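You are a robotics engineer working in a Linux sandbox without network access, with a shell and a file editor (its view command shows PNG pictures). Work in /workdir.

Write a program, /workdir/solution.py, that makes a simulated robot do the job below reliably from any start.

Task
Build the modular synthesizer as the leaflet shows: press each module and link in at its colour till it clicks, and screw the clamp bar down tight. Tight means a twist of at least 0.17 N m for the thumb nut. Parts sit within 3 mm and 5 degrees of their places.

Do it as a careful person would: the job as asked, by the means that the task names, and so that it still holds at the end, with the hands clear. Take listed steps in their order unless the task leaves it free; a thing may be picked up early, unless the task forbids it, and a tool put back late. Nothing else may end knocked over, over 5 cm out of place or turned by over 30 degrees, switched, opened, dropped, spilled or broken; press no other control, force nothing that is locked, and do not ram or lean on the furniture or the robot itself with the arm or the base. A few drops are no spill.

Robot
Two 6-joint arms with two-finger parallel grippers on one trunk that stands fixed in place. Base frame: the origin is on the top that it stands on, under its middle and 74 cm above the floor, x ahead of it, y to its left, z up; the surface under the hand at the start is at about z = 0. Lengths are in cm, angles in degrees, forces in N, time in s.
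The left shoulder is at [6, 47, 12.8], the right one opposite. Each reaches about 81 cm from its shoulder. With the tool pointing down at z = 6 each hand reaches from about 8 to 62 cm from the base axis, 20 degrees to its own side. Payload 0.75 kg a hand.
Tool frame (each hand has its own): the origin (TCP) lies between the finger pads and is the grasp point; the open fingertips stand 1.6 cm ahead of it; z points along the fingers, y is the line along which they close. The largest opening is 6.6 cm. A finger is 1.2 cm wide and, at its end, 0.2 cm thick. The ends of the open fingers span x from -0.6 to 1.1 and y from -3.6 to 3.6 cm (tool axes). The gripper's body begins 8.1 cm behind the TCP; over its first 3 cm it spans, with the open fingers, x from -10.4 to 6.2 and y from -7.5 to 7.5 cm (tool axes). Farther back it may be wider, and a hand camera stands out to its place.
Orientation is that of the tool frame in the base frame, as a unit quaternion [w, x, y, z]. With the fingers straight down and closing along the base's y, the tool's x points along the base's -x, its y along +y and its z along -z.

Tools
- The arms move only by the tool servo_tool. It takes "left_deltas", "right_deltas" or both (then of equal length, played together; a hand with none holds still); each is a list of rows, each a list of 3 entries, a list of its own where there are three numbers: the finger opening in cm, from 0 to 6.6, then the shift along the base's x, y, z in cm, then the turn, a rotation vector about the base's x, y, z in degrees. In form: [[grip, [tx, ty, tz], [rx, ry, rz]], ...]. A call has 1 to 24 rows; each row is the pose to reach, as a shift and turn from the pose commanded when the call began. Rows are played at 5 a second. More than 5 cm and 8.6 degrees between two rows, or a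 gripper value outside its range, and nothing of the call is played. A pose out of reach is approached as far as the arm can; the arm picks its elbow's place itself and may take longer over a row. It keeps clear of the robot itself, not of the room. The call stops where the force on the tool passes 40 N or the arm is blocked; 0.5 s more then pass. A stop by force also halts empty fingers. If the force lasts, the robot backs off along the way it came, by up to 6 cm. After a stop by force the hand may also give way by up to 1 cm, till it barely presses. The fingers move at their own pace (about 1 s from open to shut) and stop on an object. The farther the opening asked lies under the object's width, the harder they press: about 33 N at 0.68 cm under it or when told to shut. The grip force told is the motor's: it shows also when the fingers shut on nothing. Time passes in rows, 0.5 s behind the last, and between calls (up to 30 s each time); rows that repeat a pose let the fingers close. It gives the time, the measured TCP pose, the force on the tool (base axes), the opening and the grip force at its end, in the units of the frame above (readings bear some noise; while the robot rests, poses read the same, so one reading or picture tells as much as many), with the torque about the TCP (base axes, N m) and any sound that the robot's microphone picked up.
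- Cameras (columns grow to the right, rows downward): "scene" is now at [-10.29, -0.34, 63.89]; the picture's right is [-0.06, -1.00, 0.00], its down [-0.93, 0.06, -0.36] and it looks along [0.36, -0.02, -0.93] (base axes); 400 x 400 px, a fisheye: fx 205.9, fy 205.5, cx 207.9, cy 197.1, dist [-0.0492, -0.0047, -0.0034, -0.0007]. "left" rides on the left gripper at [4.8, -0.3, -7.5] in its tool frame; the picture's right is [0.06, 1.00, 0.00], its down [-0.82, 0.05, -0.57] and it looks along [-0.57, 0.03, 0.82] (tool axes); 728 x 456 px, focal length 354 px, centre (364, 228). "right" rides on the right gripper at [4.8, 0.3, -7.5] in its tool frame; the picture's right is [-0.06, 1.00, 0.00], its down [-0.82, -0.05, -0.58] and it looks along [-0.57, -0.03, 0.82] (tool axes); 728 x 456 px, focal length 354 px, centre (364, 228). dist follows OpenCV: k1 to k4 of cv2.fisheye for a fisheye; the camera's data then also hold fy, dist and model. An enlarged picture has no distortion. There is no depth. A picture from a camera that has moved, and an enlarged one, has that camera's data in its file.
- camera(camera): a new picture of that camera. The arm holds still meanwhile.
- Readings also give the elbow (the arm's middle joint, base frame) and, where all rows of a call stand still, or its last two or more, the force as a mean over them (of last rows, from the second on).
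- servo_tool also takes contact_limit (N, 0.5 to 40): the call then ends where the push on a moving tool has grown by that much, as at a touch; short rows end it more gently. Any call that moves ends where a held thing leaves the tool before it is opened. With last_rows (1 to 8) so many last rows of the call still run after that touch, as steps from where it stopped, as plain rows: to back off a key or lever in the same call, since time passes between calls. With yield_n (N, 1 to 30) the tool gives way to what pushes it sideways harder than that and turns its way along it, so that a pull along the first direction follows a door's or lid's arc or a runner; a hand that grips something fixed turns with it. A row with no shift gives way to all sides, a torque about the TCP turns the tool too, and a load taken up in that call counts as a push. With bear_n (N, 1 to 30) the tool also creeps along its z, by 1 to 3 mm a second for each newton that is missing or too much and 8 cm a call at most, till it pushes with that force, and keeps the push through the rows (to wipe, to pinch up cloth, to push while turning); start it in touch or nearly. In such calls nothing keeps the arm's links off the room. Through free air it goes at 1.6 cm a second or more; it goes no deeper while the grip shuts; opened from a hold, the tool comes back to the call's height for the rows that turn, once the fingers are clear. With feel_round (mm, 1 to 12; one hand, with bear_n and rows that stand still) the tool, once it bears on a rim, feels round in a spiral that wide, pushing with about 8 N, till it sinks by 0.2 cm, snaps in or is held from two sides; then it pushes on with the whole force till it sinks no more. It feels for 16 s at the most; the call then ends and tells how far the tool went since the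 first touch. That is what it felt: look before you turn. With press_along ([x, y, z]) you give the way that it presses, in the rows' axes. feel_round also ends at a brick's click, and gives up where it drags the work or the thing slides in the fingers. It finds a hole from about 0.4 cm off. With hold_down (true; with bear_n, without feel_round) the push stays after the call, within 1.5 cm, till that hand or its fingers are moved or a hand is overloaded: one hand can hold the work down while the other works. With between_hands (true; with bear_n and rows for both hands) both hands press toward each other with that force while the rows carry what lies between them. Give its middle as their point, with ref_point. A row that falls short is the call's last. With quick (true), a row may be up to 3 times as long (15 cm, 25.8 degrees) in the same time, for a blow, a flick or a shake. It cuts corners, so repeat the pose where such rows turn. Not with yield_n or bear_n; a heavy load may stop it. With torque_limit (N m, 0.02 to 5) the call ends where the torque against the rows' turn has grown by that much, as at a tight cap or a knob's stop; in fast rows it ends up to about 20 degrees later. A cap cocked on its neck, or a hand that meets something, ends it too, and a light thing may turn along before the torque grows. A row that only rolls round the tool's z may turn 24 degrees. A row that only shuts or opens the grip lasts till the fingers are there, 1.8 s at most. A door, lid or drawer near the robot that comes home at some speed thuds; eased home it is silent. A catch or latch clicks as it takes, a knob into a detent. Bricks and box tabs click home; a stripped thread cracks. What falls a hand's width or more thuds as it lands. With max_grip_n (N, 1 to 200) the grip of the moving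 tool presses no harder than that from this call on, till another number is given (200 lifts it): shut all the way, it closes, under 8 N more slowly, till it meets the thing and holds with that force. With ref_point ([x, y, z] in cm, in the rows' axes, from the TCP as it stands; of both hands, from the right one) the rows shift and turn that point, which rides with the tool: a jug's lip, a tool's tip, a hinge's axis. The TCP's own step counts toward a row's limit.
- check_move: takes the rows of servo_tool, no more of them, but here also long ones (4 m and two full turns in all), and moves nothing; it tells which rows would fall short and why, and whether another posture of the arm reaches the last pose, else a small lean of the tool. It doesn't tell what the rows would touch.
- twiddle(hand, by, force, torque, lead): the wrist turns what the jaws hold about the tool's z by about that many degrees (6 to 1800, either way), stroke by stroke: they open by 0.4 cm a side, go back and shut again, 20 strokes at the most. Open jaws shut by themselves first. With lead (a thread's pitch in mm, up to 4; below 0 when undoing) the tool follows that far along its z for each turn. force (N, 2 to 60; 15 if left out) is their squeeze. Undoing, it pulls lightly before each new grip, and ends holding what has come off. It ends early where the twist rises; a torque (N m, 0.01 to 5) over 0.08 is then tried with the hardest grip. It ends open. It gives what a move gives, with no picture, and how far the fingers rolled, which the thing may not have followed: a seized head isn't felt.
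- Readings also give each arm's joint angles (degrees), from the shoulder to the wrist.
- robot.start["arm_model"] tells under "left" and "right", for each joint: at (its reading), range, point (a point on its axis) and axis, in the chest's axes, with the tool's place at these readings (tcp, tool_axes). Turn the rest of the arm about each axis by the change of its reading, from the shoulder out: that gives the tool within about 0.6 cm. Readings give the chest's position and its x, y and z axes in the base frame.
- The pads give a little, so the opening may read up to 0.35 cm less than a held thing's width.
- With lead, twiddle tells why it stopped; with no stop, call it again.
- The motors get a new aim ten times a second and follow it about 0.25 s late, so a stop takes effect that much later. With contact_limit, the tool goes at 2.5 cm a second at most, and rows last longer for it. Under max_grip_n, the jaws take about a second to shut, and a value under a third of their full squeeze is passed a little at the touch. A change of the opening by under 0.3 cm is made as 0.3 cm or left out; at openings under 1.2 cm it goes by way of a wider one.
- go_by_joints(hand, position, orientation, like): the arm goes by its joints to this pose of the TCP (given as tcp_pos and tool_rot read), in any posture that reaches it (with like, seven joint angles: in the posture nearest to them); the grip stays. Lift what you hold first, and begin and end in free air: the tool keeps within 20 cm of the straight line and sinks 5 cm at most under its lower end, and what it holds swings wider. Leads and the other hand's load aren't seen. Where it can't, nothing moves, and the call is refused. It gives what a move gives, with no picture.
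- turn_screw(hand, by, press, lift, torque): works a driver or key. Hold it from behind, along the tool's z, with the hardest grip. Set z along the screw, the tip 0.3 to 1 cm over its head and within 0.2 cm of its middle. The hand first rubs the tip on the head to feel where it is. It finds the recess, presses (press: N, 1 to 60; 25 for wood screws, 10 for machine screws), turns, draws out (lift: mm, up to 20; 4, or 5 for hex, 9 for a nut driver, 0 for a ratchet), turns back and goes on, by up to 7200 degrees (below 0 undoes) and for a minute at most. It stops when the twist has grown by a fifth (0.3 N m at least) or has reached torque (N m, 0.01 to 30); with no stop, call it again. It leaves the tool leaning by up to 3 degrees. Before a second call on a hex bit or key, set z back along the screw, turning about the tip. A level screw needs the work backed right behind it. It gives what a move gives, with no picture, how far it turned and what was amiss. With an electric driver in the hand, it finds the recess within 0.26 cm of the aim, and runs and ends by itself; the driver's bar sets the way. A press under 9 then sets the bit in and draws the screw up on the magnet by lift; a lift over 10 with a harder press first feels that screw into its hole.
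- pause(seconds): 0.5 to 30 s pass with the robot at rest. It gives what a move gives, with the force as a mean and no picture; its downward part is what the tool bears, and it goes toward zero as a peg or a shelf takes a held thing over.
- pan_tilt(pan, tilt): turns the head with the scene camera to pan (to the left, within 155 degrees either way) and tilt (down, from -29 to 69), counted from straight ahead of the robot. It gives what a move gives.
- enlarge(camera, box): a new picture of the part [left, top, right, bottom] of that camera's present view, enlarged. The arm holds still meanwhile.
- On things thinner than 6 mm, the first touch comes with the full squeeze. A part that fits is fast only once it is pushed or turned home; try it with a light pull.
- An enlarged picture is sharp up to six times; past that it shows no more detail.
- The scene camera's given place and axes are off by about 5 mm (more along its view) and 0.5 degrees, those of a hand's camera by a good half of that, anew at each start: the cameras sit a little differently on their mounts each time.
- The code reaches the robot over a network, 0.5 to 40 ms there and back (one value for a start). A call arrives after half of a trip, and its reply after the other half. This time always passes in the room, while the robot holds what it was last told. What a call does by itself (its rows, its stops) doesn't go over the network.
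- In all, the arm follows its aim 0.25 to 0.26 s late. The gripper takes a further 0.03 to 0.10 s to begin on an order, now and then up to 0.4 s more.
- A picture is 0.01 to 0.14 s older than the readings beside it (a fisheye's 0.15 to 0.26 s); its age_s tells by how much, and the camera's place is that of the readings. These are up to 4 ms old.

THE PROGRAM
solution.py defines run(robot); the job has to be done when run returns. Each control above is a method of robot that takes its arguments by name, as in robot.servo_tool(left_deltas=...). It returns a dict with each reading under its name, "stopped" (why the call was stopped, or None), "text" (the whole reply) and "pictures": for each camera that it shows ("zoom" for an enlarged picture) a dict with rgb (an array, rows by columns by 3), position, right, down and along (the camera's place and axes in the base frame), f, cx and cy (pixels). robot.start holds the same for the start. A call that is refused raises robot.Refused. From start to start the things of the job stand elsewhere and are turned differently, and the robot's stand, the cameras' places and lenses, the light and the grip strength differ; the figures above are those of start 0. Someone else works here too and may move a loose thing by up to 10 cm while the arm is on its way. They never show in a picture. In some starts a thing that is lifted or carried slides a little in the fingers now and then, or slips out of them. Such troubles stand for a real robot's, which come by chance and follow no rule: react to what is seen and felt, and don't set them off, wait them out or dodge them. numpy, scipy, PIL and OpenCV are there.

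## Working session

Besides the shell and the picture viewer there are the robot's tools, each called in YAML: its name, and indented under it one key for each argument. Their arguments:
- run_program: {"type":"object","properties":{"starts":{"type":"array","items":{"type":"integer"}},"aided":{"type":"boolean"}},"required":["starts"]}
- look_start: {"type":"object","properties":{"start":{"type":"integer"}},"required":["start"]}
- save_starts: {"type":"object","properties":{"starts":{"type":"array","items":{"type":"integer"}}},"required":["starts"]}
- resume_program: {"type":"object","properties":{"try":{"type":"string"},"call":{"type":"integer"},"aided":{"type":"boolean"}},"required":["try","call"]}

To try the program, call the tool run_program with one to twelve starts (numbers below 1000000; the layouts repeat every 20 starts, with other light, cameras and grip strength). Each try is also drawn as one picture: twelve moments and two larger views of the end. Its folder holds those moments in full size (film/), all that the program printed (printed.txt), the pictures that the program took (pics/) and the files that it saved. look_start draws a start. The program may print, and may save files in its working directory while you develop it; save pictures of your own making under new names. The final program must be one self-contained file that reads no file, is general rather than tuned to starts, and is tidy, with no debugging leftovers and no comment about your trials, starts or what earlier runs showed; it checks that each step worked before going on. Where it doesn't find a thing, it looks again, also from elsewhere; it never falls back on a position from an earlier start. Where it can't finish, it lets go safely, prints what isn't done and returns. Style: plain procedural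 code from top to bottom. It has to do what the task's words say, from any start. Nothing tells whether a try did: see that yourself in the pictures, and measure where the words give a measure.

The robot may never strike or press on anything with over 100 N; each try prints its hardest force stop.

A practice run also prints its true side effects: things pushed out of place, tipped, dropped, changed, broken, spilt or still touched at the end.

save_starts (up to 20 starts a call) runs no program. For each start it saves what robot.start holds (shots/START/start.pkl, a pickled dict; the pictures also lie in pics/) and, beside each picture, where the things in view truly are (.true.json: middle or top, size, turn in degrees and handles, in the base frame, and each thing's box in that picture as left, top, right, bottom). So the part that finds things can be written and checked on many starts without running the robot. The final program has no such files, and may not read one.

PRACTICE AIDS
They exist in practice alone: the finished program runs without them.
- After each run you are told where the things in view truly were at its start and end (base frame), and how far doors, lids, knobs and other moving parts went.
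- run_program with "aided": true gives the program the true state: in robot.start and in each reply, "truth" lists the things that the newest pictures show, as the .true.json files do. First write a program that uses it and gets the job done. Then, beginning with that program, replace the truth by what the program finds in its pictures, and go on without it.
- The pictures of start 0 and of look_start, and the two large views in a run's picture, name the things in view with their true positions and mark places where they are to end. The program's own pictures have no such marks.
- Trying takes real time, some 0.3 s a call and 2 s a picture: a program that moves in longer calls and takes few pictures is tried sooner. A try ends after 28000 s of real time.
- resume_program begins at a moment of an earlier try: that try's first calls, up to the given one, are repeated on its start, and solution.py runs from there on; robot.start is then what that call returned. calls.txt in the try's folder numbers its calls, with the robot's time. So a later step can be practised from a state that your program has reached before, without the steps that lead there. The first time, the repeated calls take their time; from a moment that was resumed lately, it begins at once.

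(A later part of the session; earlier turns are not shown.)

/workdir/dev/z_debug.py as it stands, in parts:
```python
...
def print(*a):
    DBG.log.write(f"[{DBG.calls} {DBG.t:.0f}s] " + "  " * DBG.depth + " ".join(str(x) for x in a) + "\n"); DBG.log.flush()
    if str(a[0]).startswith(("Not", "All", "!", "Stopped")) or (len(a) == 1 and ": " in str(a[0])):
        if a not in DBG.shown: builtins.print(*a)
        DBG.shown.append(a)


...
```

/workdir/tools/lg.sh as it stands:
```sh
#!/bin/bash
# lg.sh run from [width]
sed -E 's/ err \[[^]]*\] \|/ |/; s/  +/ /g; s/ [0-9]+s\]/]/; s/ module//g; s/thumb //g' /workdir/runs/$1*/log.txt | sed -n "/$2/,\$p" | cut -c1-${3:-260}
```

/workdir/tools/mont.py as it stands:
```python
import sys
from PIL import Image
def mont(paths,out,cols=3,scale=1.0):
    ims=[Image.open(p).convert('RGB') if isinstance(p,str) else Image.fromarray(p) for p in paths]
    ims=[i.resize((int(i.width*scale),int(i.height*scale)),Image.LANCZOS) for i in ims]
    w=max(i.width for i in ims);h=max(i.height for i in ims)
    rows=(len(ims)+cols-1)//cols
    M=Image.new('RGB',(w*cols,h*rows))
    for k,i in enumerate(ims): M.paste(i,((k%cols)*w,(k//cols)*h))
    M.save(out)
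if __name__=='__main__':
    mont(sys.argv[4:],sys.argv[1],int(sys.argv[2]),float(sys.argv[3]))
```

```bash
cd /workdir; ls runs/022_start10/ | grep -i "L04[5-9]\|S04"; python3 tools/mont.py view/a.png 2 0.9 runs/022_start10/L0478.jpg runs/022_start10/L0460.jpg; cat dev/b_see.py
```

```text
L0451.jpg
L0454.jpg
L0458.jpg
L0460.jpg
L0465.jpg
L0478.jpg
L0489.jpg
S0474.jpg
S0486.jpg
S0497.jpg
# ---------------------------------------------------------------- pictures

# colour: hue, its tolerance, least and most saturation, least and most brightness
COLOURS = (
    ("green", 136, 18, 0.17, 0.6, 22, 150), ("table", 33, 4, 0.26, 0.5, 80, 300), ("wood", 20, 5, 0.25, 0.58, 20, 125),
    ("black", 0, 180, -1, 0.16, -50, 65), ("hole", 0, 180, -1, 2, -50, 65), ("steel", 0, 180, -1, 0.14, 70, 300),
    ("tin", 0, 180, -1, 0.15, 30, 300), ("white", 0, 180, -1, 0.14, 80, 300), ("white", 50, 45, -1, 0.21, 55, 300),
    ("orange", 23, 5, 0.6, 2, 45, 300), ("purple", 273, 14, 0.25, 2, 30, 300), ("pink", 337, 10, 0.3, 0.62, 50, 300),
    ("red", 358, 7, 0.55, 2, 50, 300), ("yellow", 45, 5, 0.6, 2, 85, 300), ("blue", 222, 12, 0.4, 2, 40, 300),
    ("brass", 39, 7, 0.56, 2, 40, 300),
)
LAYERS = {name: index for index, name in enumerate([*dict.fromkeys(row[0] for row in COLOURS), "any", "hidden"])}
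BOARD_TINT = np.array([0.73, 1.0, 0.81])


def within(values, low, high, soft):
    return np.clip((np.minimum(values - low, high - values) + soft) / soft, 0, 1)


def develop(picture, body, mount, tint):
    """A view: the picture with its camera and, for each pixel, how like each colour it is."""
    rgb = cv2.GaussianBlur(picture["rgb"].astype(np.float32), (0, 0), 0.7)
    hue, full, bright = cv2.split(cv2.cvtColor(rgb / tint.astype(np.float32), cv2.COLOR_RGB2HSV))
    full = full * bright / (bright + 8)
    layers = np.zeros((len(LAYERS),) + hue.shape, np.float32)
    for name, tone, spread, *limits in COLOURS:
        like = (within((hue - tone + 180) % 360 - 180, -spread, spread, 7)
                * within(full, *limits[:2], 0.08) * within(bright, *limits[2:], 25))
        layers[LAYERS[name]] = np.maximum(layers[LAYERS[name]], like)
    return SimpleNamespace(rgb=rgb, layers=layers, f=picture["f"], body=body, mount=mount, riders=[],
                           centre=np.array([picture["cx"], picture["cy"]]) - 0.5)


def colour_cast(rgb, known):
    """A camera's colour cast, told by the green board as far as it shows."""
    rgb = cv2.blur(rgb.astype(np.float32), (5, 5))
    hue, full, bright = cv2.split(cv2.cvtColor(rgb, cv2.COLOR_RGB2HSV))
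    green = rgb[(np.abs(hue - 140) < 30) & (full > 0.14) & (full < 0.42) & (bright > 45)]
    if len(green) < 15000:
        return known
    tint = np.median(green / green[:, 1:2], axis=0) / BOARD_TINT
    return tint if (known == 1).all() else 0.8 * known + 0.2 * tint


def camera_of(view):
    return view.body.pose @ view.mount


def to_pixels(view, points):
    seen = apply(inverse(camera_of(view)), points)
    return seen[..., :2] / np.maximum(seen[..., 2:], 0.1) * view.f + view.centre


def to_rays(view, pixels):
    flat = (np.atleast_2d(pixels) - view.centre) / view.f
    return unit(np.column_stack([flat, np.ones(len(flat))])) @ camera_of(view)[:3, :3].T


def rim(view, thing, spacing):
    """Evenly spaced points on the outlines of a thing's solids, hidden ones included."""
    form, camera = thing.shape, camera_of(view)
    eye = apply(inverse(thing.pose), camera[:3, 3])
    ends = form.corners[form.ends]
    facing = np.einsum("eij,ej->ei", form.normals, eye - ends[:, 0]) > 0
    edges = np.flatnonzero(facing[:, 0] != facing[:, 1])
    start, way = ends[edges, 0], ends[edges, 1] - ends[edges, 0]
    lengths = np.linalg.norm(way, axis=1) * view.f / np.linalg.norm(start + way / 2 - eye, axis=1)
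    marks = np.arange(spacing / 2, lengths.sum(), spacing)
    on = np.searchsorted(lengths.cumsum(), marks)
    part = (lengths.cumsum()[on] - marks) / lengths[on]
    local, solid = start[on] + way[on] * part[:, None], form.owner[edges[on]]
    points = apply(thing.pose, local)
    pixels = to_pixels(view, points)
    along = unit(to_pixels(view, apply(thing.pose, local + 0.01 * unit(way[on]))) - pixels)
    normal = np.column_stack([along[:, 1], -along[:, 0]])
    inward = to_pixels(view, apply(thing.pose, form.middles[solid])) - pixels
    normal *= -np.sign((inward * normal).sum(1))[:, None]
    keep = ((pixels > 4) & (pixels < np.array(view.rgb.shape[1::-1]) - 5)).all(1)
    keep &= (points - camera[:3, 3]) @ camera[:3, 2] > 1.0
    return [column[keep] for column in (solid, local, points, pixels, normal)]


def render(view, things, wanted, pixels):
    """What is due at these pixels: the index of the thing (the wanted ones first), of its solid and of its colour."""
    things = [*wanted, *(t for t in things if not any(t is w for w in wanted))]
    things += [SimpleNamespace(shape=form, pose=view.body.pose @ place) for form, place in view.riders]
    _, hit_thing, hit_solid = cast(things, camera_of(view)[:3, 3], to_rays(view, pixels))
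    table = np.array([LAYERS[name] for thing in things for name in thing.shape.colours] + [LAYERS["any"]])
    first = np.cumsum([0] + [len(thing.shape.colours) for thing in things])
    return hit_thing, hit_solid, table[np.where(hit_thing < 0, -1, first[hit_thing] + hit_solid)]


def sample(view, things, thing, pose, count):
    """A grid of pixels over a thing at some pose: whether it is due there, the colour due and how like that it looks."""
    corners = to_pixels(view, apply(thing.pose, thing.shape.corners))
    low, high = np.clip([corners.min(0), corners.max(0)], 0, np.array(view.rgb.shape[1::-1]) - 1)
    pixels = np.dstack(np.meshgrid(*np.linspace(low, high, count).T)).reshape(-1, 2)
    others = [other for other in things if other is not thing]
    hit_thing, _, colour = render(view, others, [SimpleNamespace(shape=thing.shape, pose=pose)], pixels)
    x, y = np.rint(pixels).astype(int).T
    return hit_thing == 0, colour, view.layers[colour, y, x]


def likeness(view, things, thing):
    """How well the picture shows a thing's colours where they are due, its first colour above all."""
    due, colour, like = sample(view, things, thing, thing.pose, 45)
    shown, own = due & (colour < LAYERS["any"]), due & (colour == LAYERS[thing.shape.colours[0]])
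    return float(np.sqrt(like[shown].mean() * like[own].mean())) if own.any() else 0.0


def favour(view, things, thing, rival):
    """From -1 to 1: how much better a thing's pose suits the picture than a rival pose, where the two differ."""
    (_, colour, like), (_, other, unlike) = (sample(view, things, thing, pose, 100) for pose in (thing.pose, rival))
    differ = (colour != other) & (np.maximum(colour, other) < LAYERS["any"])
    return float((like - unlike)[differ].sum() / (differ.sum() + 30))


def outline(view, things, wanted, spacing=5.0):
    """Points on the visible outlines of the wanted things, with the colours due on either side."""
    rims = [rim(view, thing, spacing) for thing in wanted]
    owner = np.repeat(np.arange(len(wanted)), [len(columns[0]) for columns in rims])
    solid, local, points, pixels, normal = (np.concatenate(column) for column in zip(*rims))
    sides = np.concatenate([pixels + k * normal for k in (-0.5, -2.0, 1.0, 2.5)])
    hit_thing, hit_solid, colour = render(view, things, wanted, sides)
    colour = colour.reshape(4, -1)
    keep = (hit_thing[:len(owner)] == owner) & (hit_solid[:len(owner)] == solid) & (colour[0] != colour[2])
    keep &= (colour[0] == colour[1]) & (colour[2] == colour[3]) & (colour != LAYERS["hidden"]).all(0)
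    return SimpleNamespace(owner=owner[keep], local=local[keep], points=points[keep], pixels=pixels[keep],
                           normal=normal[keep], inner=colour[0][keep], outer=colour[2][keep])


def evidence(view, edge, pixels, depth, agreeing=0.0):
    """How well the colours change as due across these places (any leading axes, then one per outline point).

    Colours that are as due but hard to tell apart count as much as agreeing says.
    """
    height, width = view.rgb.shape[:2]
    flat, like = view.layers.reshape(-1), []
    for side in (-depth, depth):
        x, y = np.moveaxis(np.rint(pixels + side * edge.normal).astype(np.int32), -1, 0)
        at = np.clip(y, 0, height - 1) * width + np.clip(x, 0, width - 1)
        like.append([flat[at + layer * height * width] for layer in (edge.inner, edge.outer)])
    change = (np.maximum(like[0][0] - like[1][0], 0) + np.maximum(like[1][1] - like[0][1], 0)) / 2
    return np.maximum(change, agreeing * like[0][0] * like[1][1])


def edge_candidates(view, edge, reach):
    """Along each outline point's normal: where the picture has edges, and how good they are."""
    steps = np.arange(-reach - 2, reach + 3)
    places = edge.pixels + steps[:, None, None] * edge.normal
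    along = np.column_stack([edge.normal[:, 1], -edge.normal[:, 0]])
    profile = sum(cv2.remap(view.rgb, (places + k * along).astype(np.float32), None, cv2.INTER_LINEAR,
                            borderMode=cv2.BORDER_REPLICATE) for k in (-1.2, 0, 1.2)) / 3
    slope = np.linalg.norm(profile[2:] - profile[:-2], axis=2)
    before, here, after = slope[:-2], slope[1:-1], slope[2:]
    offset = steps[2:-2, None] + np.clip(0.5 * (after - before) / np.maximum(2 * here - before - after, 1e-6), -0.5, 0.5)
    strength = np.clip((here - 5) / 20, 0, 1) * ((here >= before) & (here > after))
    return offset, strength * (0.04 + evidence(view, edge, places[2:-2], 2.5, 0.3))


def fit(views, things, wanted, free, reaches=(10, 5, 3), priors=None):
    """Move the free bodies, given as (body, covariance of its pose), till the outlines meet the pictures.

    Each wanted thing is told how many of its outline points were in sight and what share of them matched.
    """
    priors = priors or [body.pose for body, _ in free]
    stiff = block_diag(*(np.linalg.inv(doubt) for _, doubt in free))
    for reach in reaches:
        edges = [(view, outline(view, things, wanted)) for view in views]
        edges = [(view, edge, *edge_candidates(view, edge, reach)) for view, edge in edges if len(edge.owner)]
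        for width in np.geomspace(reach * 0.8, max(reach / 4, 1.0), 4):
            matrix = stiff.copy()
            pull = stiff @ np.concatenate([gap(body.pose, prior) for (body, _), prior in zip(free, priors)])
            counts = np.zeros((2, len(wanted)))
            for view, edge, offset, quality in edges:
                poses = np.array([thing.pose for thing in wanted])[edge.owner]
                points = np.einsum("nij,nj->ni", poses[:, :3, :3], edge.local) + poses[:, :3, 3]
                miss = offset - ((to_pixels(view, points) - edge.pixels) * edge.normal).sum(1)
                weights = quality / (1 + (miss / width) ** 2) ** 2
                best = weights.argmax(0), np.arange(len(points))
                miss, weight = miss[best], weights[best]
                camera = camera_of(view)
                seen = apply(inverse(camera), points)
                across = np.column_stack([edge.normal, -(edge.normal * seen[:, :2]).sum(1) / seen[:, 2]])
                across = across * (view.f / seen[:, 2:]) @ camera[:3, :3].T
                rows = []
                for body, _ in free:
                    sign = np.array([thing is body for thing in wanted])[edge.owner] * 1.0 - (view.body is body)
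                    lever = np.cross(points - body.pose[:3, 3], across) * np.pi / 180
                    rows.append(np.column_stack([across, lever]) * sign[:, None])
                rows = np.column_stack(rows)
                matrix += rows.T @ (rows * weight[:, None]) / width ** 2
                pull += rows.T @ (weight * miss) / width ** 2
                counts += [np.bincount(edge.owner, w, len(wanted)) for w in (None, weight > 0.1)]
            for (body, _), step in zip(free, np.linalg.solve(matrix, pull).reshape(-1, 6)):
                body.pose = moved(body.pose, step)
    for thing, (count, good) in zip(wanted, counts.T):
        thing.sighted, thing.match = int(count), good / max(count, 1)
    return np.linalg.inv(matrix)


def rate(view, edge, changes, depth=3.0, most=240):
    """The mean evidence for an outline after each of these changes of pose (base frame)."""
    pick = np.unique(np.linspace(0, len(edge.owner) - 1, most).astype(int))
    edge = SimpleNamespace(**{name: column[pick] for name, column in vars(edge).items()})
    changes = (inverse(camera_of(view)) @ changes).astype(np.float32)
    seen = np.swapaxes(changes[:, :3, :3] @ edge.points.T.astype(np.float32) + changes[:, :3, 3:], 1, 2)
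    pixels = seen[..., :2] / np.maximum(seen[..., 2:], 0.1) * view.f + view.centre
    return evidence(view, edge, pixels, depth).mean(1)


def swivel(view, things, wanted, span, step=0.6):
    """Turn the view's body about the camera to where the outlines agree best with the picture."""
    edge, camera = outline(view, things, wanted), camera_of(view)
    if len(edge.owner) < 20:
        return
    nod = np.arange(-span, span + 0.01, step)
    spins = np.array(list(itertools.product(nod, nod, np.arange(-span, span + 0.01, 3 * step))))
    changes = np.tile(np.eye(4), (len(spins), 1, 1))
    changes[:, :3, :3] = Rotation.from_rotvec(spins, degrees=True).as_matrix()
    changes = camera @ changes @ inverse(camera)
    view.body.pose = inverse(changes[rate(view, edge, changes, 4.0).argmax()]) @ view.body.pose
```

View /workdir/view/a.png

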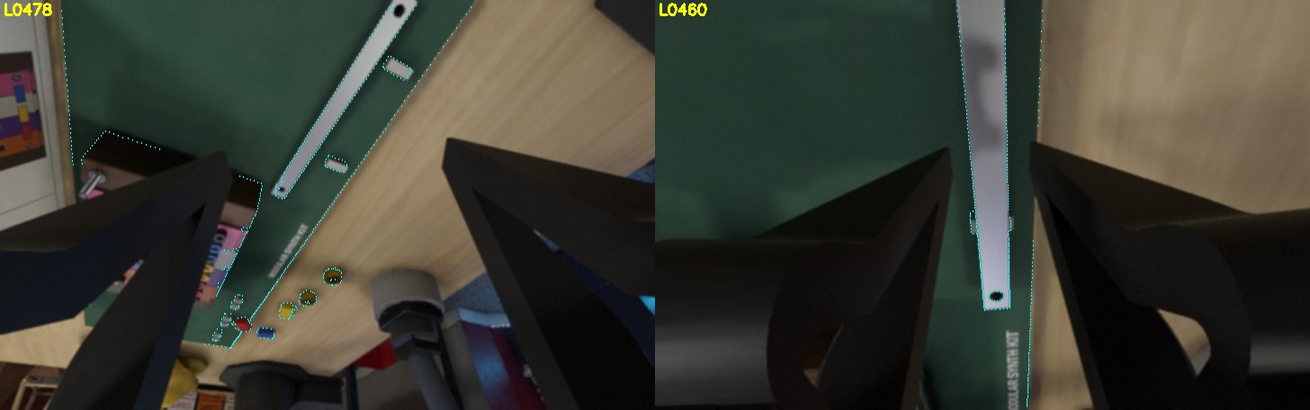

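```bash
cd /workdir; tools/lg.sh 022_start14 "fit_part right" 250 | head -70; tail -3 runs/022_start14/log.txt | cut -c1-200
```

```text
[712] fit_part right nut
[712] carry right nut 
[712] locate right nut
[712] inspect right nut
[715] look left True | case 394/0.78 err [ 0.34 -0. -1.18] tilt 0/0; right nut 54/0.19 err [-16.28 5.38 -4.28] tilt 49/0; yellow link 36/0.17 err [ -0.48 -20.29 0.23] tilt 89/0
[715] relief 0.03
[715] hunt right nut 9 [22.7 17.63 3.22] tilt 85 52/0.62/0.67
[715] favour right nut -0.77
[715] plan l w2.5 l55 (42/55) from [21.56 17.7 3.3 ] t94 to [21. 4. 1.1] > r w2.5 l0 (0/0) from [21. 4. 1.1] t0 to [39.26 -5.99 7.21]
[715] pick right nut 
[719] look left True | right nut 75/0.29 err [-16.44 5.65 -4.05] tilt 94/0
[719] MISHAP the right nut isn't where it was
[719] MISHAP the right nut isn't where it was
[719] right nut: the right nut isn't where it was
[719] recover 
[719] survey 
[727] carry right nut 
[727] locate right nut
[727] inspect right nut
[732] look left True | case 49/0.96 err [ 0.38 0. -1.18] tilt 0/0; right nut 56/0.30 err [ 0.96 21.15 1.35] tilt 94/0; red link 27/0.78 err [ 0.41 0.43 -0. ] tilt 89/90
[732] favour right nut -0.46
[732] hunt right nut 2 [22.86 17.41 3.14] tilt 90 61/0.36/0.71
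[732] favour right nut 0.24
[734] look left True | right nut 60/0.27 err [ 1.29 21.1 1.24] tilt 86/0; red link 50/0.74 err [ 0.41 0.43 -0. ] tilt 89/90
[734] favour right nut 0.07
[734] hunt right nut 7 [22.56 17.37 3.11] tilt 58 45/0.60/0.68
[734] favour right nut 0.63
[734] plan l w2.5 l35 (23/35) from [23.32 17.38 2.64] t58 to [11. 0. 0.01] > r w2.5 l0 (0/0) from [11. 0. 0.01] t0 to [39.32 -5.97 7.21]
[734] pick right nut 
[737] look left True | case 32/0.38 err [ 0.44 -0.01 -1.18] tilt 0/0; right nut 68/0.15 err [ 1.06 20.87 1.21] tilt 58/0; red link 44/0.89 err [ 0.41 0.43 -0. ] tilt 89/90
[737] MISHAP the right nut isn't where it was
[737] MISHAP the right nut isn't where it was
[737] right nut: the right nut isn't where it was
[737] recover 
[737] survey 
[746] carry right nut 
[746] locate right nut
[746] inspect right nut
[751] look left True | case 45/0.93 err [ 0.44 -0.01 -1.18] tilt 0/0; right nut 47/0.51 err [ 1.08 20.89 1.26] tilt 58/0; red link 22/0.82 err [ 0.41 0.43 -0. ] tilt 89/90
[751] favour right nut 0.65
[751] hunt right nut 7 [22.55 16.68 3.12] tilt 58 49/0.55/0.72
[751] favour right nut 0.65
[751] plan l w2.5 l35 (23/35) from [23.35 17.35 2.69] t58 to [21. 4. 1.1] > r w2.5 l0 (0/0) from [21. 4. 1.1] t0 to [39.39 -5.98 7.21]
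[751] pick right nut 
[756] look left True | case 68/0.82 err [ 0.46 -0. -1.18] tilt 0/0; right nut 71/0.23 err [-16.32 5.39 -4.14] tilt 58/0; red link 13/1.00 err [ 0.41 0.43 -0. ] tilt 89/90
[756] MISHAP the right nut isn't where it was
[756] MISHAP the right nut isn't where it was
[756] right nut: the right nut isn't where it was
[756] recover 
[756] survey 
[765] carry right nut 
[765] locate right nut
[765] inspect right nut
[770] look left True | case 51/1.00 err [ 0.4 -0.02 -1.18] tilt 0/0; right nut 47/0.49 err [ 1.1 20.92 1.3 ] tilt 59/0; red link 18/0.89 err [ 0.41 0.43 -0. ] tilt 89/90
[770] favour right nut 0.65
[770] hunt right nut 2 [22.81 17.43 3.09] tilt 46 58/0.36/0.74
[770] favour right nut 0.65
[772] look left True | right nut 48/0.58 err [ 1.1 20.81 1.32] tilt 58/0; red link 49/0.76 err [ 0.41 0.43 -0. ] tilt 89/90
[772] favour right nut 0.64
[772] hunt right nut 9 [22.57 17.35 3.12] tilt 57 50/0.56/0.87
[772] favour right nut 0.64
[772] plan l w2.5 l22 (37/22) from [23.36 17.31 2.75] t58 to [11. 0. 0.01] > r w2.5 l0 (0/0) from [11. 0. 0.01] t0 to [39.34 -6. 7.21]
[772] pick right nut 
[778] look left True | case 49/0.20 err [ 0.4 -0.02 -1.18] tilt 0/0; right nut 60/0.22 err [ 1.1 20.81 1.32] tilt 58/0
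[778] MISHAP the right nut isn't where it was
[778] MISHAP the right nut isn't where it was
[778] right nut: the right nut isn't where it was
[778] recover 
[778] survey 
[787] carry right nut 
[854 1087s]   survey 
[863 1095s] Not done: right thumb nut, blue link, yellow link, red link
[863 1095s] ! calls 863 cpu 102
```

```bash
cd /workdir; tools/lg.sh 022_start14 "get_bear" 200 | grep "find " | head -14; ls runs/022_start14/S*; python3 - <<'E'
import cv2
im=cv2.imread('/workdir/runs/022_start14/'+sorted(__import__('os').listdir('/workdir/runs/022_start14'))[0]) 
E
python3 tools/mont.py view/a.png 2 0.9 runs/022_start14/L0715.jpg runs/022_start14/L0734.jpg; cp $(ls runs/022_start14/S* | head -1) view/b.jpg
```

```text
[15] find case True (array([33.67, 2.98, 3.31]), 0, 'err [ 0.37 0.08 -1.19] tilt 0/0')
[15] find clamp bar True (array([ 20.96, -17.47, 2.49]), 2, 'err [0.16 0.13 0.09] tilt 2/0')
[15] find orange True (array([ 35.75, -30.37, 2.6 ]), 63, 'err [ 0.25 -0.07 -0. ] tilt 63/63')
[15] find purple True (array([34.81, 20.09, 4.04]), 1, 'err [ 0.51 0.19 -0.06] tilt 1/0')
[15] find pink True (array([ 30.8 , -17.7 , 2.91]), 89, 'err [0.2 0. 0.01] tilt 89/86')
[15] find white True (array([34.83, 28.61, 4.05]), 0, 'err [ 0.53 0.21 -0.05] tilt 0/0')
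[15] find left nut True (array([15.48, 8.14, 0.97]), 2, 'err [0.28 0.14 0.17] tilt 2/0')
[15] find right nut True (array([22.62, 17.38, 3.02]), 49, 'err [7.42 9.38 2.22] tilt 49/0')
[15] find blue link True (array([20.84, 32.7 , 1.74]), 91, 'err [0.24 0.1 0.04] tilt 91/90')
[15] find yellow link True (array([21.82, -3.39, 2.63]), 89, 'err [ -0.48 -20.29 0.23] tilt 89/0')
[15] find red link True (array([24.91, 23.03, 1.7 ]), 89, 'err [ 0.31 0.43 -0. ] tilt 89/90')
[133] find purple True (array([35.46, 10.48, 8.62]), 20, 'err [ 1.06 0.28 -0.98] tilt 20/21')
[150] find purple True (array([35.57, 10.45, 8.78]), 22, 'err [ 1.17 0.25 -0.82] tilt 22/21')
runs/022_start14/S0015.jpg
runs/022_start14/S0133.jpg
runs/022_start14/S0150.jpg
runs/022_start14/S0727.jpg
runs/022_start14/S0746.jpg
runs/022_start14/S0765.jpg
runs/022_start14/S0787.jpg
runs/022_start14/S0806.jpg
runs/022_start14/S0825.jpg
runs/022_start14/S0842.jpg
runs/022_start14/S0863.jpg
```

View /workdir/view/a.png

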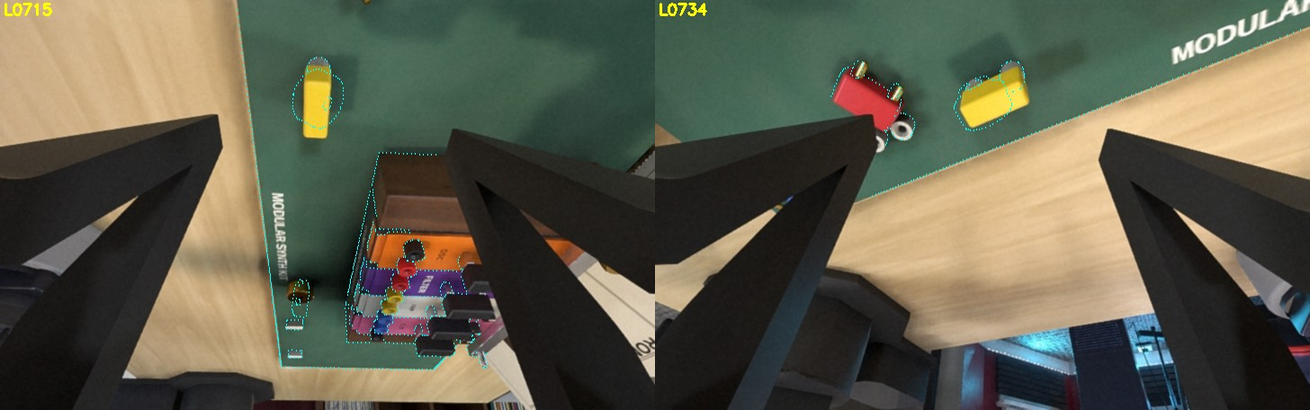

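View /workdir/view/b.jpg

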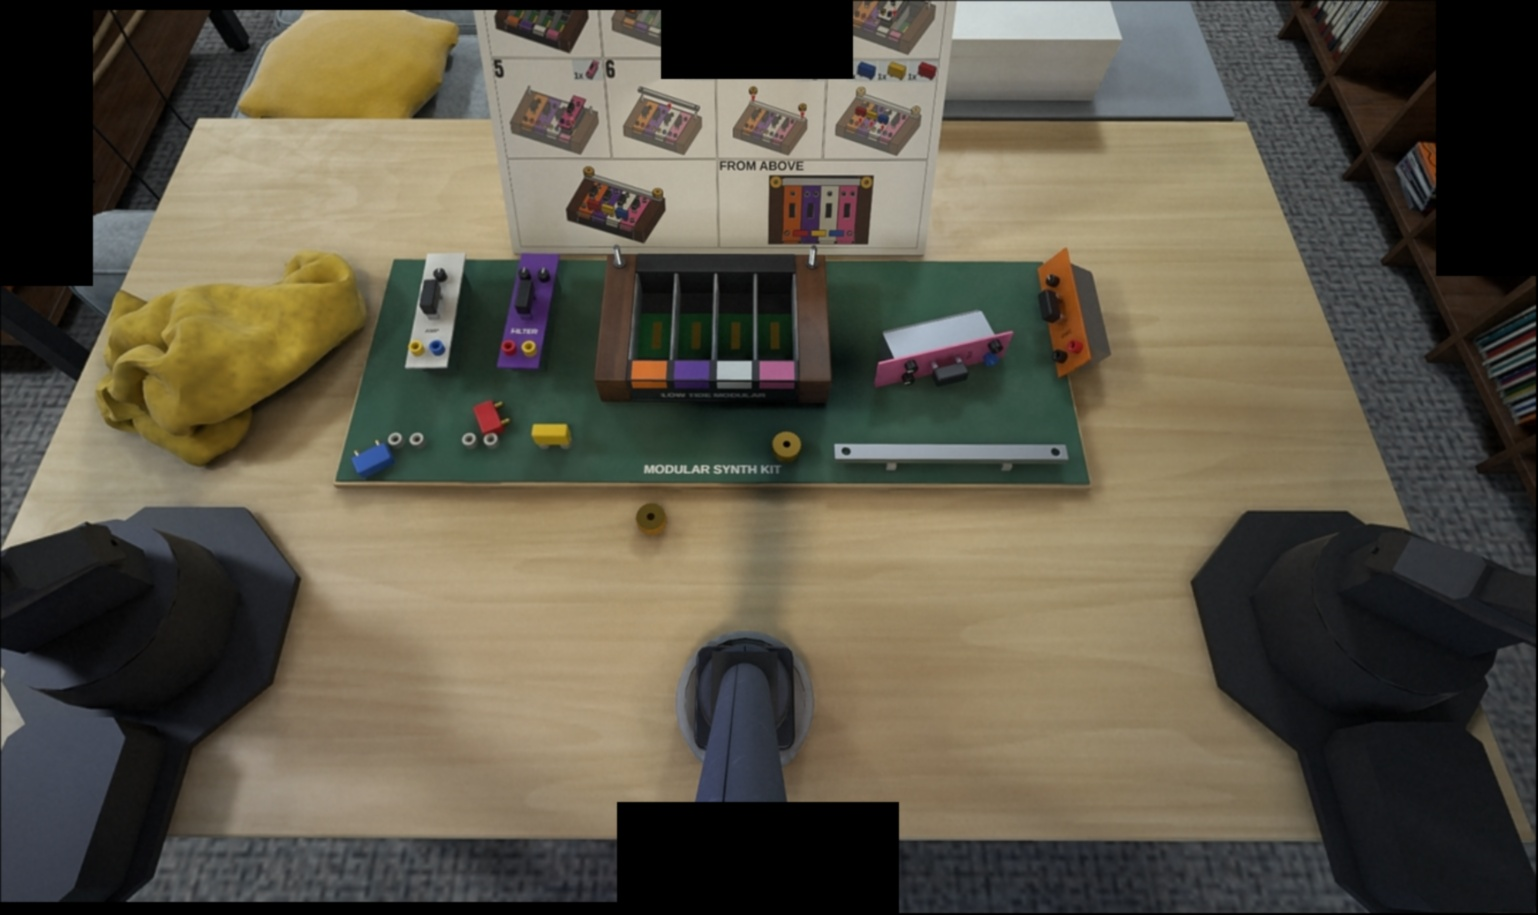

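```bash
cd /workdir; cat tools/surv.py; tools/lg.sh 022_start19 "fit_part left" 230 | head -50
```

```text
exec(open('/workdir/tools/vis.py').read())
def survey_of(run, k=0):
    s=int(run.split('start')[1])%20
    w=mkworld(s)
    fs=sorted(glob.glob(f'/workdir/runs/{run}/pics/*_zoom.png'))
    sc=sorted(glob.glob(f'/workdir/runs/{run}/pics/*_scene.png'))[1]
    w.head.lens=load_pic(sc); w.head.pose=camera_pose(w.head.lens)
    pic=stitch([load_pic(f) for f in fs[k:k+6]])
    w.head.tint=colour_cast(pic['rgb'],w.head.tint)
    return w, develop(pic,w.head,np.eye(4),w.head.tint)
[420] fit_part left nut
[420] carry left nut 
[420] locate left nut
[420] inspect left nut
[427] look right True | left nut 55/0.80 err [ 0.61 -0.32 0.22] tilt 2/0
[427] relief 0.01
[427] hunt left nut 7 [ 16.22 -15.84 1.06] tilt 4 54/0.87/0.24
[427] relief 0.01
[429] look right True | case 176/0.69 err [ 0.73 -0.23 -1.19] tilt 0/0; left nut 54/1.00 err [ 0.6 -0.41 0.3 ] tilt 1/0; right nut 35/1.00 err [ 0.64 -0.24 0.18] tilt 1/0; blue link 19/0.95 err [ 0.98 -0.19 0.04] tilt 95/90; red l
[429] relief 0.02
[429] hunt left nut 36 [ 16.2 -15.89 1.07] tilt 1 54/1.00/0.95
[429] relief 0.02
[429] plan r w2.5 l0 (1/0) from [ 16.19 -15.91 0.2 ] t1 to [11. 4. 0.01] > l w2.5 l0 (0/0) from [11. 4. 0.01] t0 to [22.86 11.6 7.2 ]
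[429] pick left nut 
[433] look right True | left nut 70/0.89 err [ 0.48 -0.31 0.27] tilt 1/0
[437] look right True | left nut 70/0.90 err [ 0.52 -0.29 0.29] tilt 2/0
[443] look right False | left nut 49/0.78 err [ 0.55 -0.35 0.22] tilt 2/1 | carried [ 0.02 -0.01 0.06 -0.17 -0.2 0.28] w 2.34 like 0.95
[443] set_down right 
[453] LOWER left nut 0.08 [0.05 0.06] F 1.9
[455] locate left nut
[455] inspect left nut
[464] look left True | left nut 54/0.93 err [ 0.65 -0.18 0.16] tilt 1/0
[464] relief 0.02
[464] hunt left nut 23 [11.04 4.12 0.95] tilt 1 54/0.93/0.68
[464] relief 0.02
[464] plan l w2.5 l0 (1/0) from [11.03 4.13 0.06] t1 to [22.86 11.6 7.2 ]
[464] pick left nut 
[469] look left True | case 30/0.97 err [ 0.8 -0.23 -1.19] tilt 0/0; left nut 68/0.85 err [ 0.65 -0.21 0.21] tilt 2/0
[471] look left True | case 30/0.97 err [ 0.84 -0.23 -1.19] tilt 0/0; left nut 68/0.93 err [ 0.67 -0.22 0.21] tilt 1/0; red link 15/1.00 err [ 0.91 -0.22 0.07] tilt 88/90
[476] look left True | case 20/0.90 err [ 0.87 -0.23 -1.19] tilt 0/0; left nut 47/0.68 err [ 0.76 -0.14 0.14] tilt 2/1 | carried [-0.07 -0.01 0.02 -0.08 -1.38 0.07] w 2.3 like 0.95
[477] range left (np.float64(-165.0), np.float64(155.0))
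[477] insert left 
[480] look left True | case 324/0.68 err [ 0.8 -0.36 -1.19] tilt 0/0; blue link 28/0.86 err [ 0.98 -0.19 0.04] tilt 95/90; left nut 43/0.79 err [ 0.89 -0.34 0.32] tilt 1/1 | carried [-0.07 -0.03 0.01 1.21 -1.43 -0.02] w 2.3 like 0
[483] look left True | case 251/0.41 err [ 0.79 -0.33 -1.19] tilt 0/0; blue link 45/0.96 err [ 0.98 -0.19 0.04] tilt 95/90; left nut 50/0.78 err [ 0.85 -0.45 0.39] tilt 1/1 | carried [-0.06 -0.04 -0. 1.98 -0.92 -0.11] w 2.3 like 0
[487] look left True | case 263/0.45 err [ 0.73 -0.37 -1.19] tilt 0/0; blue link 44/0.89 err [ 0.98 -0.19 0.04] tilt 95/90; left nut 47/0.74 err [ 0.8 -0.4 0.34] tilt 0/1 | carried [-0.05 -0.04 -0.01 2.31 -1.04 -0.2 ] w 2.3 like 0
[488] settle left [-0.02 0.13 -0.08 0.27 0.39 0.22] [-0.4 -2. 3. ]
[489] look left True | case 218/0.44 err [ 0.7 -0.36 -1.19] tilt 0/0; blue link 44/0.98 err [ 0.98 -0.19 0.04] tilt 95/90; left nut 48/0.73 err [ 0.83 -0.41 0.26] tilt 1/2 | carried [-0.04 -0.05 -0.02 2.5 -0.47 -0.17] w 2.3 like 0
[490] HEAD left nut [0. 0.] 0/0.00 case 514/0.86 err [ 0.83 -0.41 0.36] tilt 1/2 err [ 0.7 -0.36 -1.19] tilt 0/0
[498] LOWER left nut 0.79 [ 0.12 -0.06] F 0.4
[498] settle left [-0.12 0.06 0.51 0.46 0.29 -0.17] [0.8 0.7 0.4]
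[499] look left True | case 246/0.40 err [ 0.68 -0.4 -1.19] tilt 0/0; blue link 45/0.98 err [ 0.98 -0.19 0.04] tilt 95/90; left nut 48/0.71 err [ 0.82 -0.41 0.31] tilt 1/2 | carried [-0.04 -0.06 -0.03 2.75 -0.38 -0.3 ] w 2.3 like 
[505] look left True | case 208/0.47 err [ 0.66 -0.43 -1.19] tilt 0/0; blue link 46/0.87 err [ 0.98 -0.19 0.04] tilt 95/90; left nut 45/0.64 err [ 0.77 -0.41 0.3 ] tilt 1/2 | carried [-0.02 -0.06 -0.04 3.01 0.47 -0.33] w 2.3 like 
[506] HEAD left nut [0. 0.] 0/0.00 case 521/0.83 err [ 0.77 -0.41 0.3 ] tilt 1/2 err [ 0.66 -0.43 -1.19] tilt 0/0
[514] LOWER left nut 0.11 [-0.07 -0.34] F 1.3
[514] range left (np.float64(-165.0), np.float64(155.0))
[533] STROKE 315 0.04 idle 0.14 w 2.3 grip 32.7 case [31.96 5.97] -0.7
[535] screw left nut
[535] range left (np.float64(-165.0), np.float64(155.0))
[543] look left False | case 226/0.08 err [ 0.66 -0.43 -1.19] tilt 0/0; left nut 71/0.13 err [ 0.82 -0.12 0.09] tilt 0/0; blue link 42/0.26 err [ 0.98 -0.19 0.04] tilt 95/90; yellow link 27/0.48 err [ 0.78 -0.2 0.21] tilt 3/0
[543] MISHAP the case isn't where it was
```

```bash
cd /workdir; grep -n "^\[5[34][0-9]\]" runs/022_start19/moves.txt | cut -c1-260 | tail -14; grep -n "reply" runs/022_start19/log.txt | tail -5 | cut -c1-300; python3 tools/mont.py view/a.png 2 0.9 runs/022_start19/L0543.jpg runs/022_start19/L0505.jpg runs/022_start19/L0483.jpg runs/022_start19/H0506.jpg; for s in 11 7; do tools/lg.sh 022_start$s "fit_part left" 230 | grep -B6 -m1 "MISHAP"; done
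```

```text
370:[530] l n3 q [-64.18  11.79 101.56   0.7   69.35 110.17] want [ 0.1  -0.09  0.19 -0.17  0.16 18.19] left [ 0.01 -0.1   0.2  -0.01  0.2  -0.  ] = [-0.07  0.16 -0.02  0.27  0.14  0.02] F [-0.8  1.2 -4.6] w 2.3  []
371:[531] l n3 q [-64.24  11.8  101.54   0.76  69.33 127.76] want [ 0.01 -0.1   0.2  -0.01  0.2  18.  ] left [ 0.07 -0.1   0.22 -0.07  0.23  0.4 ] = [-0.06  0.19 -0.03  0.28  0.23 -0.3 ] F [ 2.  -5.2  0.5] w 2.3  []
372:[532] l n3 q [-64.27  11.77 101.55   0.75  69.25 145.6 ] want [ 0.07 -0.1   0.22 -0.07  0.23 18.4 ] left [ 0.1  -0.08  0.21 -0.06  0.3   0.56] = [-0.05  0.22 -0.04  0.36  0.27 -0.43] F [ 0.3 -0.1 -4. ] w 2.3  []
373:[533] l n2 q [-64.35  11.79 101.51   0.87  69.3  154.37] want [ 0.1  -0.08  0.21 -0.06  0.3   9.4 ] left [ 0.18 -0.09  0.25 -0.18  0.26  0.63] = [-0.04  0.23 -0.05  0.3   0.36 -0.38] F [-1.8  0.5 -4. ] w 2.3  []
374:[534] l n3 q [-64.38  11.79 101.5    0.89  69.3  154.92] want [ 0.18 -0.09  0.25 -0.18  0.26  0.63] left [ 0.2  -0.09  0.25 -0.2   0.26  0.08] = [-0.03  0.24 -0.05  0.3   0.35  0.2 ] F [ 0.27 -2.17 -1.07] w 2.91  []
375:[535] l n4 q [-64.41  10.    97.89   0.94  74.78 154.98] want [ 0.18 -1.84 -3.5   0.09  5.34 -0.07] left [ 0.22 -0.05  0.12  0.03 -0.14 -0.14] = [ 0.14  0.08 -0.02 -0.06 -0.07  0.35] F [-0.6 -0.7 -5.5] w 2.91  []
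376:[536] l n3 q [-64.34   9.86  97.88   1.28  74.77 154.71] want [0. 0. 0. 0. 0. 0.] left [-0.07  0.14  0.01 -0.33  0.01  0.27] = [-0.15 -0.06 -0.1   0.01  0.37 -0.25] F [ 0.16 -0.62 -4.91] w 3.52  []
377:[541] l n54 q [ -65.69    8.88  100.05    3.7    72.49 -165.29] want [  -1.24   -0.95    2.17    2.29   -2.21 -319.71] left [ 0.11  0.03 -0.   -0.13  0.07  0.29] = [ 0.02  0.04 -0.02  0.05  0.17 -0.13] F [ 2.  -3.2 -0.1] w 3.52  []
378:[545] l n24 q [-17.26 -11.31 102.38   5.49  89.6  -64.55] want [ 95.67 -36.79   2.45  -1.75  34.05 195.73] left [ 46.76 -16.65   0.93  -1.98  16.6   93.65] = [-12.41  17.7    6.8   -3.91   6.85 -45.65] F [ 2.6 -2.5 -1.6] w 3.52 True ['left hand out of reac
379:[546] l n10 q [  9.81 -20.89 102.62   5.47 100.55  -9.49] want [ 46.76 -16.65   0.93  -1.98  16.6   93.65] left [19.69 -7.07  0.68 -1.95  5.65 38.58] = [ -6.54   4.82   2.35  -3.74   0.99 -18.72] F [ 2.3 -0.2 -1.7] w 3.52 True ['left hand out of reach, app
380:[547] l n5 q [ 12.27 -22.17 102.7    5.38 101.43  -5.08] want [19.69 -7.07  0.68 -1.95  5.65 38.58] left [17.23 -5.79  0.6  -1.87  4.77 34.17] = [ -5.63   4.01   1.86  -3.45   0.96 -16.86] F [3.5 0.  0.7] w 3.52 True ['left hand out of reach, approached as
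381:[548] l n4 q [ 12.16 -22.1  102.64   5.51 101.65  -5.15] want [17.23 -5.79  0.6  -1.87  4.77 34.17] left [17.34 -5.86  0.66 -2.    4.55 34.25] = [ -5.59   4.02   1.85  -3.56   0.73 -16.86] F [ 2.5  1.1 -0.5] w 3.52 True ['left hand out of reach, approached
382:[549] l n4 q [ 12.28 -22.24 102.65   5.39 101.67  -5.04] want [17.34 -5.86  0.66 -2.    4.55 34.25] left [17.22 -5.72  0.65 -1.88  4.53 34.14] = [ -5.54   4.02   1.8   -3.45   0.85 -16.86] F [3.8 1.4 1.6] w 3.52 True ['left hand out of reach, approached as
55:[123 179s]        reply servo_tool ['heard: snap']
93:[213 284s]        reply servo_tool ['heard: snap']
121:[285 363s]        reply servo_tool ['heard: snap']
148:[368 470s]        reply servo_tool ['heard: snap']
[466] STROKE 321 0.06 idle 0.12 w 2.32 grip 33.0 case [33.07 2.97] -89.9
[468] screw left nut
[468] range left (np.float64(-165.0), np.float64(155.0))
[477] look left True | case 317/0.48 err [-0.26 0.07 -1.19] tilt 0/0; left nut 68/0.93 err [-0.14 -0.02 0.1 ] tilt 0/0
[480] look left True | case 307/0.44 err [-0.25 0.08 -1.19] tilt 0/0; left nut 72/0.93 err [-0.2 -0.01 0.1 ] tilt 0/0
[483] look left True | case 258/0.29 err [-0.25 0.08 -1.19] tilt 0/0; left nut 86/0.85 err [-0.2 0.01 0.1 ] tilt 0/0
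[483] MISHAP the case isn't where it was
[564] look left True | case 220/0.42 err [-0.17 -0.02 -1.18] tilt 0/0; left nut 87/0.80 err [-0.14 -0.04 0.22] tilt 0/0
[566] look left True | case 218/0.40 err [-0.2 -0.03 -1.18] tilt 0/0; left nut 89/0.78 err [-0.11 -0.07 0.13] tilt 0/0
[586] STROKE 1281 0.03 idle 0.155 w 2.32 grip 31.1 case [33.1 2.87] -90.4
[592] look left True | case 214/0.36 err [-0.22 -0.05 -1.18] tilt 0/0; left nut 87/0.75 err [-0.14 -0.08 0.23] tilt 0/0
[612] STROKE 1601 0.02 idle 0.155 w 2.33 grip 31.1 case [33.08 2.85] -90.3
[618] look left True | case 216/0.35 err [-0.22 -0.05 -1.18] tilt 0/0; left nut 85/0.76 err [-0.17 -0.08 0.25] tilt 0/0
[618] MISHAP the case isn't where it was
```

View /workdir/view/a.png

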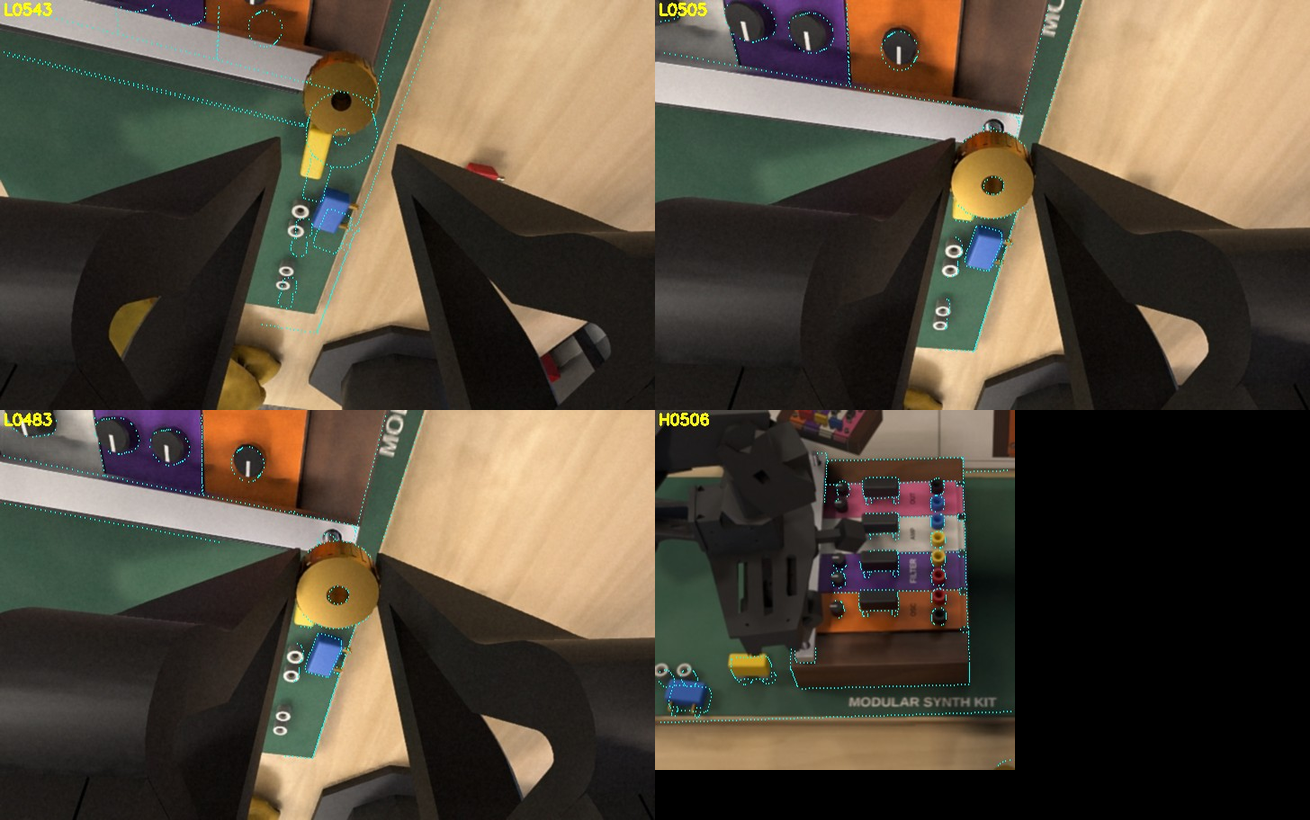

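```bash
cd /workdir; grep -B1 -A1 "go_by_joints" runs/022_start19/calls.txt | cut -c1-330; for s in 11 13 15 16 17 18 0 7 9; do grep -B1 "go_by_joints" runs/022_start$s/calls.txt | cut -c1-40 | tr '\n' ' ' | cut -c1-420; echo; done
```

```text
476 625.8 s camera
477 626.7 s go_by_joints
478 630.1 s servo_tool
--
541 699.9 s servo_tool
542 704.1 s go_by_joints
543 704.1 s camera
414 496.3 s camera 415 497.2 s go_by_joints -- 475 567.7 s servo_tool 476 568.4 s go_by_joints -- 502 603.5 s servo_tool 503 604.2 s go_by_joints -- 531 641.6 s servo_tool 532 642.3 s go_by_joints -- 559 679.2 s servo_tool 560 679.9 s go_by_joints -- 589 718.1 s servo_tool 590 718.8 s go_by_joints -- 618 752.9 s servo_tool 619 753.6 s go_by_joints -- 848 1034.7 s camera 849 1035.7 s go_by_joints -- 892 1088.7 s servo

553 645.9 s camera 554 646.8 s go_by_joints -- 606 713.1 s servo_tool 607 713.8 s go_by_joints -- 787 950.7 s camera 788 951.5 s go_by_joints -- 830 1005.8 s servo_tool 831 1006.5 s go_by_joints 

399 465.4 s camera 400 466.2 s go_by_joints -- 441 512.6 s servo_tool 442 513.3 s go_by_joints -- 682 813.2 s camera 683 814.3 s go_by_joints -- 748 892.7 s servo_tool 749 893.4 s go_by_joints 

420 520.9 s camera 421 521.8 s go_by_joints -- 486 592.4 s servo_tool 487 593.1 s go_by_joints -- 764 930.6 s camera 765 931.8 s go_by_joints -- 807 983.5 s servo_tool 808 984.2 s go_by_joints 

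434 550.7 s camera 435 551.6 s go_by_joints -- 471 595.5 s servo_tool 472 596.2 s go_by_joints -- 726 918.2 s camera 727 919.1 s go_by_joints -- 801 1004.0 s servo_tool 802 1004.7 s go_by_joints 

409 478.9 s camera 410 479.8 s go_by_joints -- 457 536.5 s servo_tool 458 537.3 s go_by_joints -- 686 839.2 s camera 687 840.2 s go_by_joints -- 727 893.1 s servo_tool 728 893.8 s go_by_joints 

554 711.1 s camera 555 712.0 s go_by_joints -- 599 762.9 s servo_tool 600 763.6 s go_by_joints -- 843 1072.5 s camera 844 1073.4 s go_by_joints -- 886 1127.1 s servo_tool 887 1127.8 s go_by_joints 

452 543.9 s camera 453 545.0 s go_by_joints -- 500 605.9 s servo_tool 501 606.6 s go_by_joints -- 635 784.4 s servo_tool 636 785.1 s go_by_joints -- 720 894.0 s camera 721 894.9 s go_by_joints -- 781 969.8 s servo_tool 782 970.5 s go_by_joints 

587 702.1 s camera 588 703.0 s go_by_joints -- 840 947.0 s camera 841 947.9 s go_by_joints -- 931 1033.2 s servo_tool 932 1033.9 s go_by_joints -- 1172 1332.9 s camera 1173 1333.8 s go_by_joints -- 1212 1381.7 s servo_tool 1213 1382.4 s go_by_joints 
```

```bash
cd /workdir; cat > /tmp/t9.py <<'E'
import re,glob,numpy as np
np.set_printoptions(precision=2,suppress=True,linewidth=160)
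for run in sorted(glob.glob('/workdir/runs/022*')):
    gs=[int(l.split()[0]) for l in open(run+'/calls.txt') if 'go_by' in l]
    M=[]
    for l in open(run+'/moves.txt'):
        m=re.match(r'\[(\d+)\] (\w) n\d+ q \[([^\]]*)\] want \[([^\]]*)\] left \[([^\]]*)\]',l)
        M.append((int(m[1]),m[2],*[np.array(m[k].split(),float) for k in (3,4,5)]))
    for g in gs[:4]:
        a=[m for m in M if m[0]<g][-1]; b=[m for m in M if m[0]>g][0]
        if a[1]==b[1]: print(run[-7:],g,a[2][5],b[2]+b[4]-b[3]-a[2])
E
python3 /tmp/t9.py
```

```text
_start0 555 -98.61 [-0.1  -0.43 -0.14  0.63  0.62 -0.33]
_start0 600 -25.37 [ 0.    0.03 -0.06  0.    0.03  0.  ]
_start0 844 86.41 [ 0.07 -0.04  0.07 -0.16 -0.98  0.11]
_start0 887 -165.39 [-0.01 -0.02  0.02  0.    0.01  0.  ]
start11 415 -82.61 [-0.01 -0.34 -0.09 -0.03  0.32 -0.09]
start11 476 -165.22 [ 0.02  0.17 -0.17 -0.16 -0.29  0.45]
start11 503 -165.3 [-0.06  0.09  0.08 -0.03 -0.07 -0.06]
start11 532 -165.23 [-0.19  0.1  -0.1   0.14 -0.07 -0.22]
start13 554 78.1 [-0.06 -0.11 -0.42  0.05 -0.27  0.27]
start13 607 -165.05 [ 0.02 -0.01  0.    0.    0.01  0.01]
start13 788 -95.68 [ 0.03 -0.06 -0.81 -0.13  0.41  0.05]
start13 831 -165.34 [-0.02  0.05 -0.03  0.07  0.12 -0.05]
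start14 453 -79.01 [-0.04 -0.05  0.9   0.68 -2.89 -0.5 ]
start14 487 -24.94 [ 0.02 -0.09  0.14 -0.02 -0.19 -0.01]
start15 400 -86.2 [-0.02 -0.03 -0.02  0.    0.07 -0.01]
start15 442 -24.88 [ 0.   -0.02  0.01  0.    0.01 -0.11]
start15 683 76.41 [-0.04  0.01 -0.24  0.11 -0.12  0.26]
start15 749 -165.23 [-0.01  0.02 -0.05  0.    0.04 -0.01]
start16 421 -84.62 [-0.02  0.03 -0.15  0.11 -0.01 -0.06]
start16 487 -34.71 [-0.02  0.12 -0.24  0.16  0.12 -0.59]
start16 765 76.01 [-0.03  0.01 -0.67  0.1   0.65 -0.01]
start16 808 -165.27 [ 0.   -0.01 -0.01 -0.    0.02  0.  ]
start17 435 -85.59 [-0.02 -0.13 -0.36  0.07  0.15  0.08]
start17 472 -34.89 [-0.01 -0.04  0.09  0.   -0.06 -0.02]
start17 727 87.8 [ 0.01 -0.06  0.02 -0.08 -0.42  0.29]
start17 802 -165.1 [ 0.02 -0.05  0.08 -0.06 -0.13  0.03]
start18 410 -91.95 [-0.02  0.02 -0.43 -0.02  0.28  0.02]
start18 458 -25.57 [ 0.01 -0.03  0.   -0.01  0.02  0.01]
start18 687 82.11 [ 0.09  0.   -0.06 -0.14 -0.54  0.16]
start18 728 -165.22 [-0.11 -0.04  0.08  0.   -0.02  0.01]
start19 477 -87.38 [-0.03  0.04 -0.37  0.23  0.09 -0.01]
start19 542 -165.29 [-0.48 -0.05  0.81  1.56 -0.34 -1.34]
_start7 453 -67.45 [-0.03 -0.08  0.03  0.07 -0.09  0.07]
_start7 501 -165.45 [ 0.04  0.01 -0.05 -0.23 -0.02  0.07]
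_start7 636 -25.15 [-0.01  0.01 -0.03 -0.01  0.01 -0.01]
_start7 721 72.71 [ 0.03  0.02 -0.72 -0.1   0.1   0.06]
_start9 588 42.05 [ 0.01 -0.05 -0.03  0.03 -0.28  0.  ]
_start9 841 -86.62 [ 0.03  0.01 -0.58 -0.02  0.36  0.04]
_start9 932 -35.08 [ 0.01  0.15 -0.28 -0.01  0.28 -0.12]
_start9 1173 72.41 [ 0.3  -0.08  0.05 -0.5  -0.85  1.31]
```

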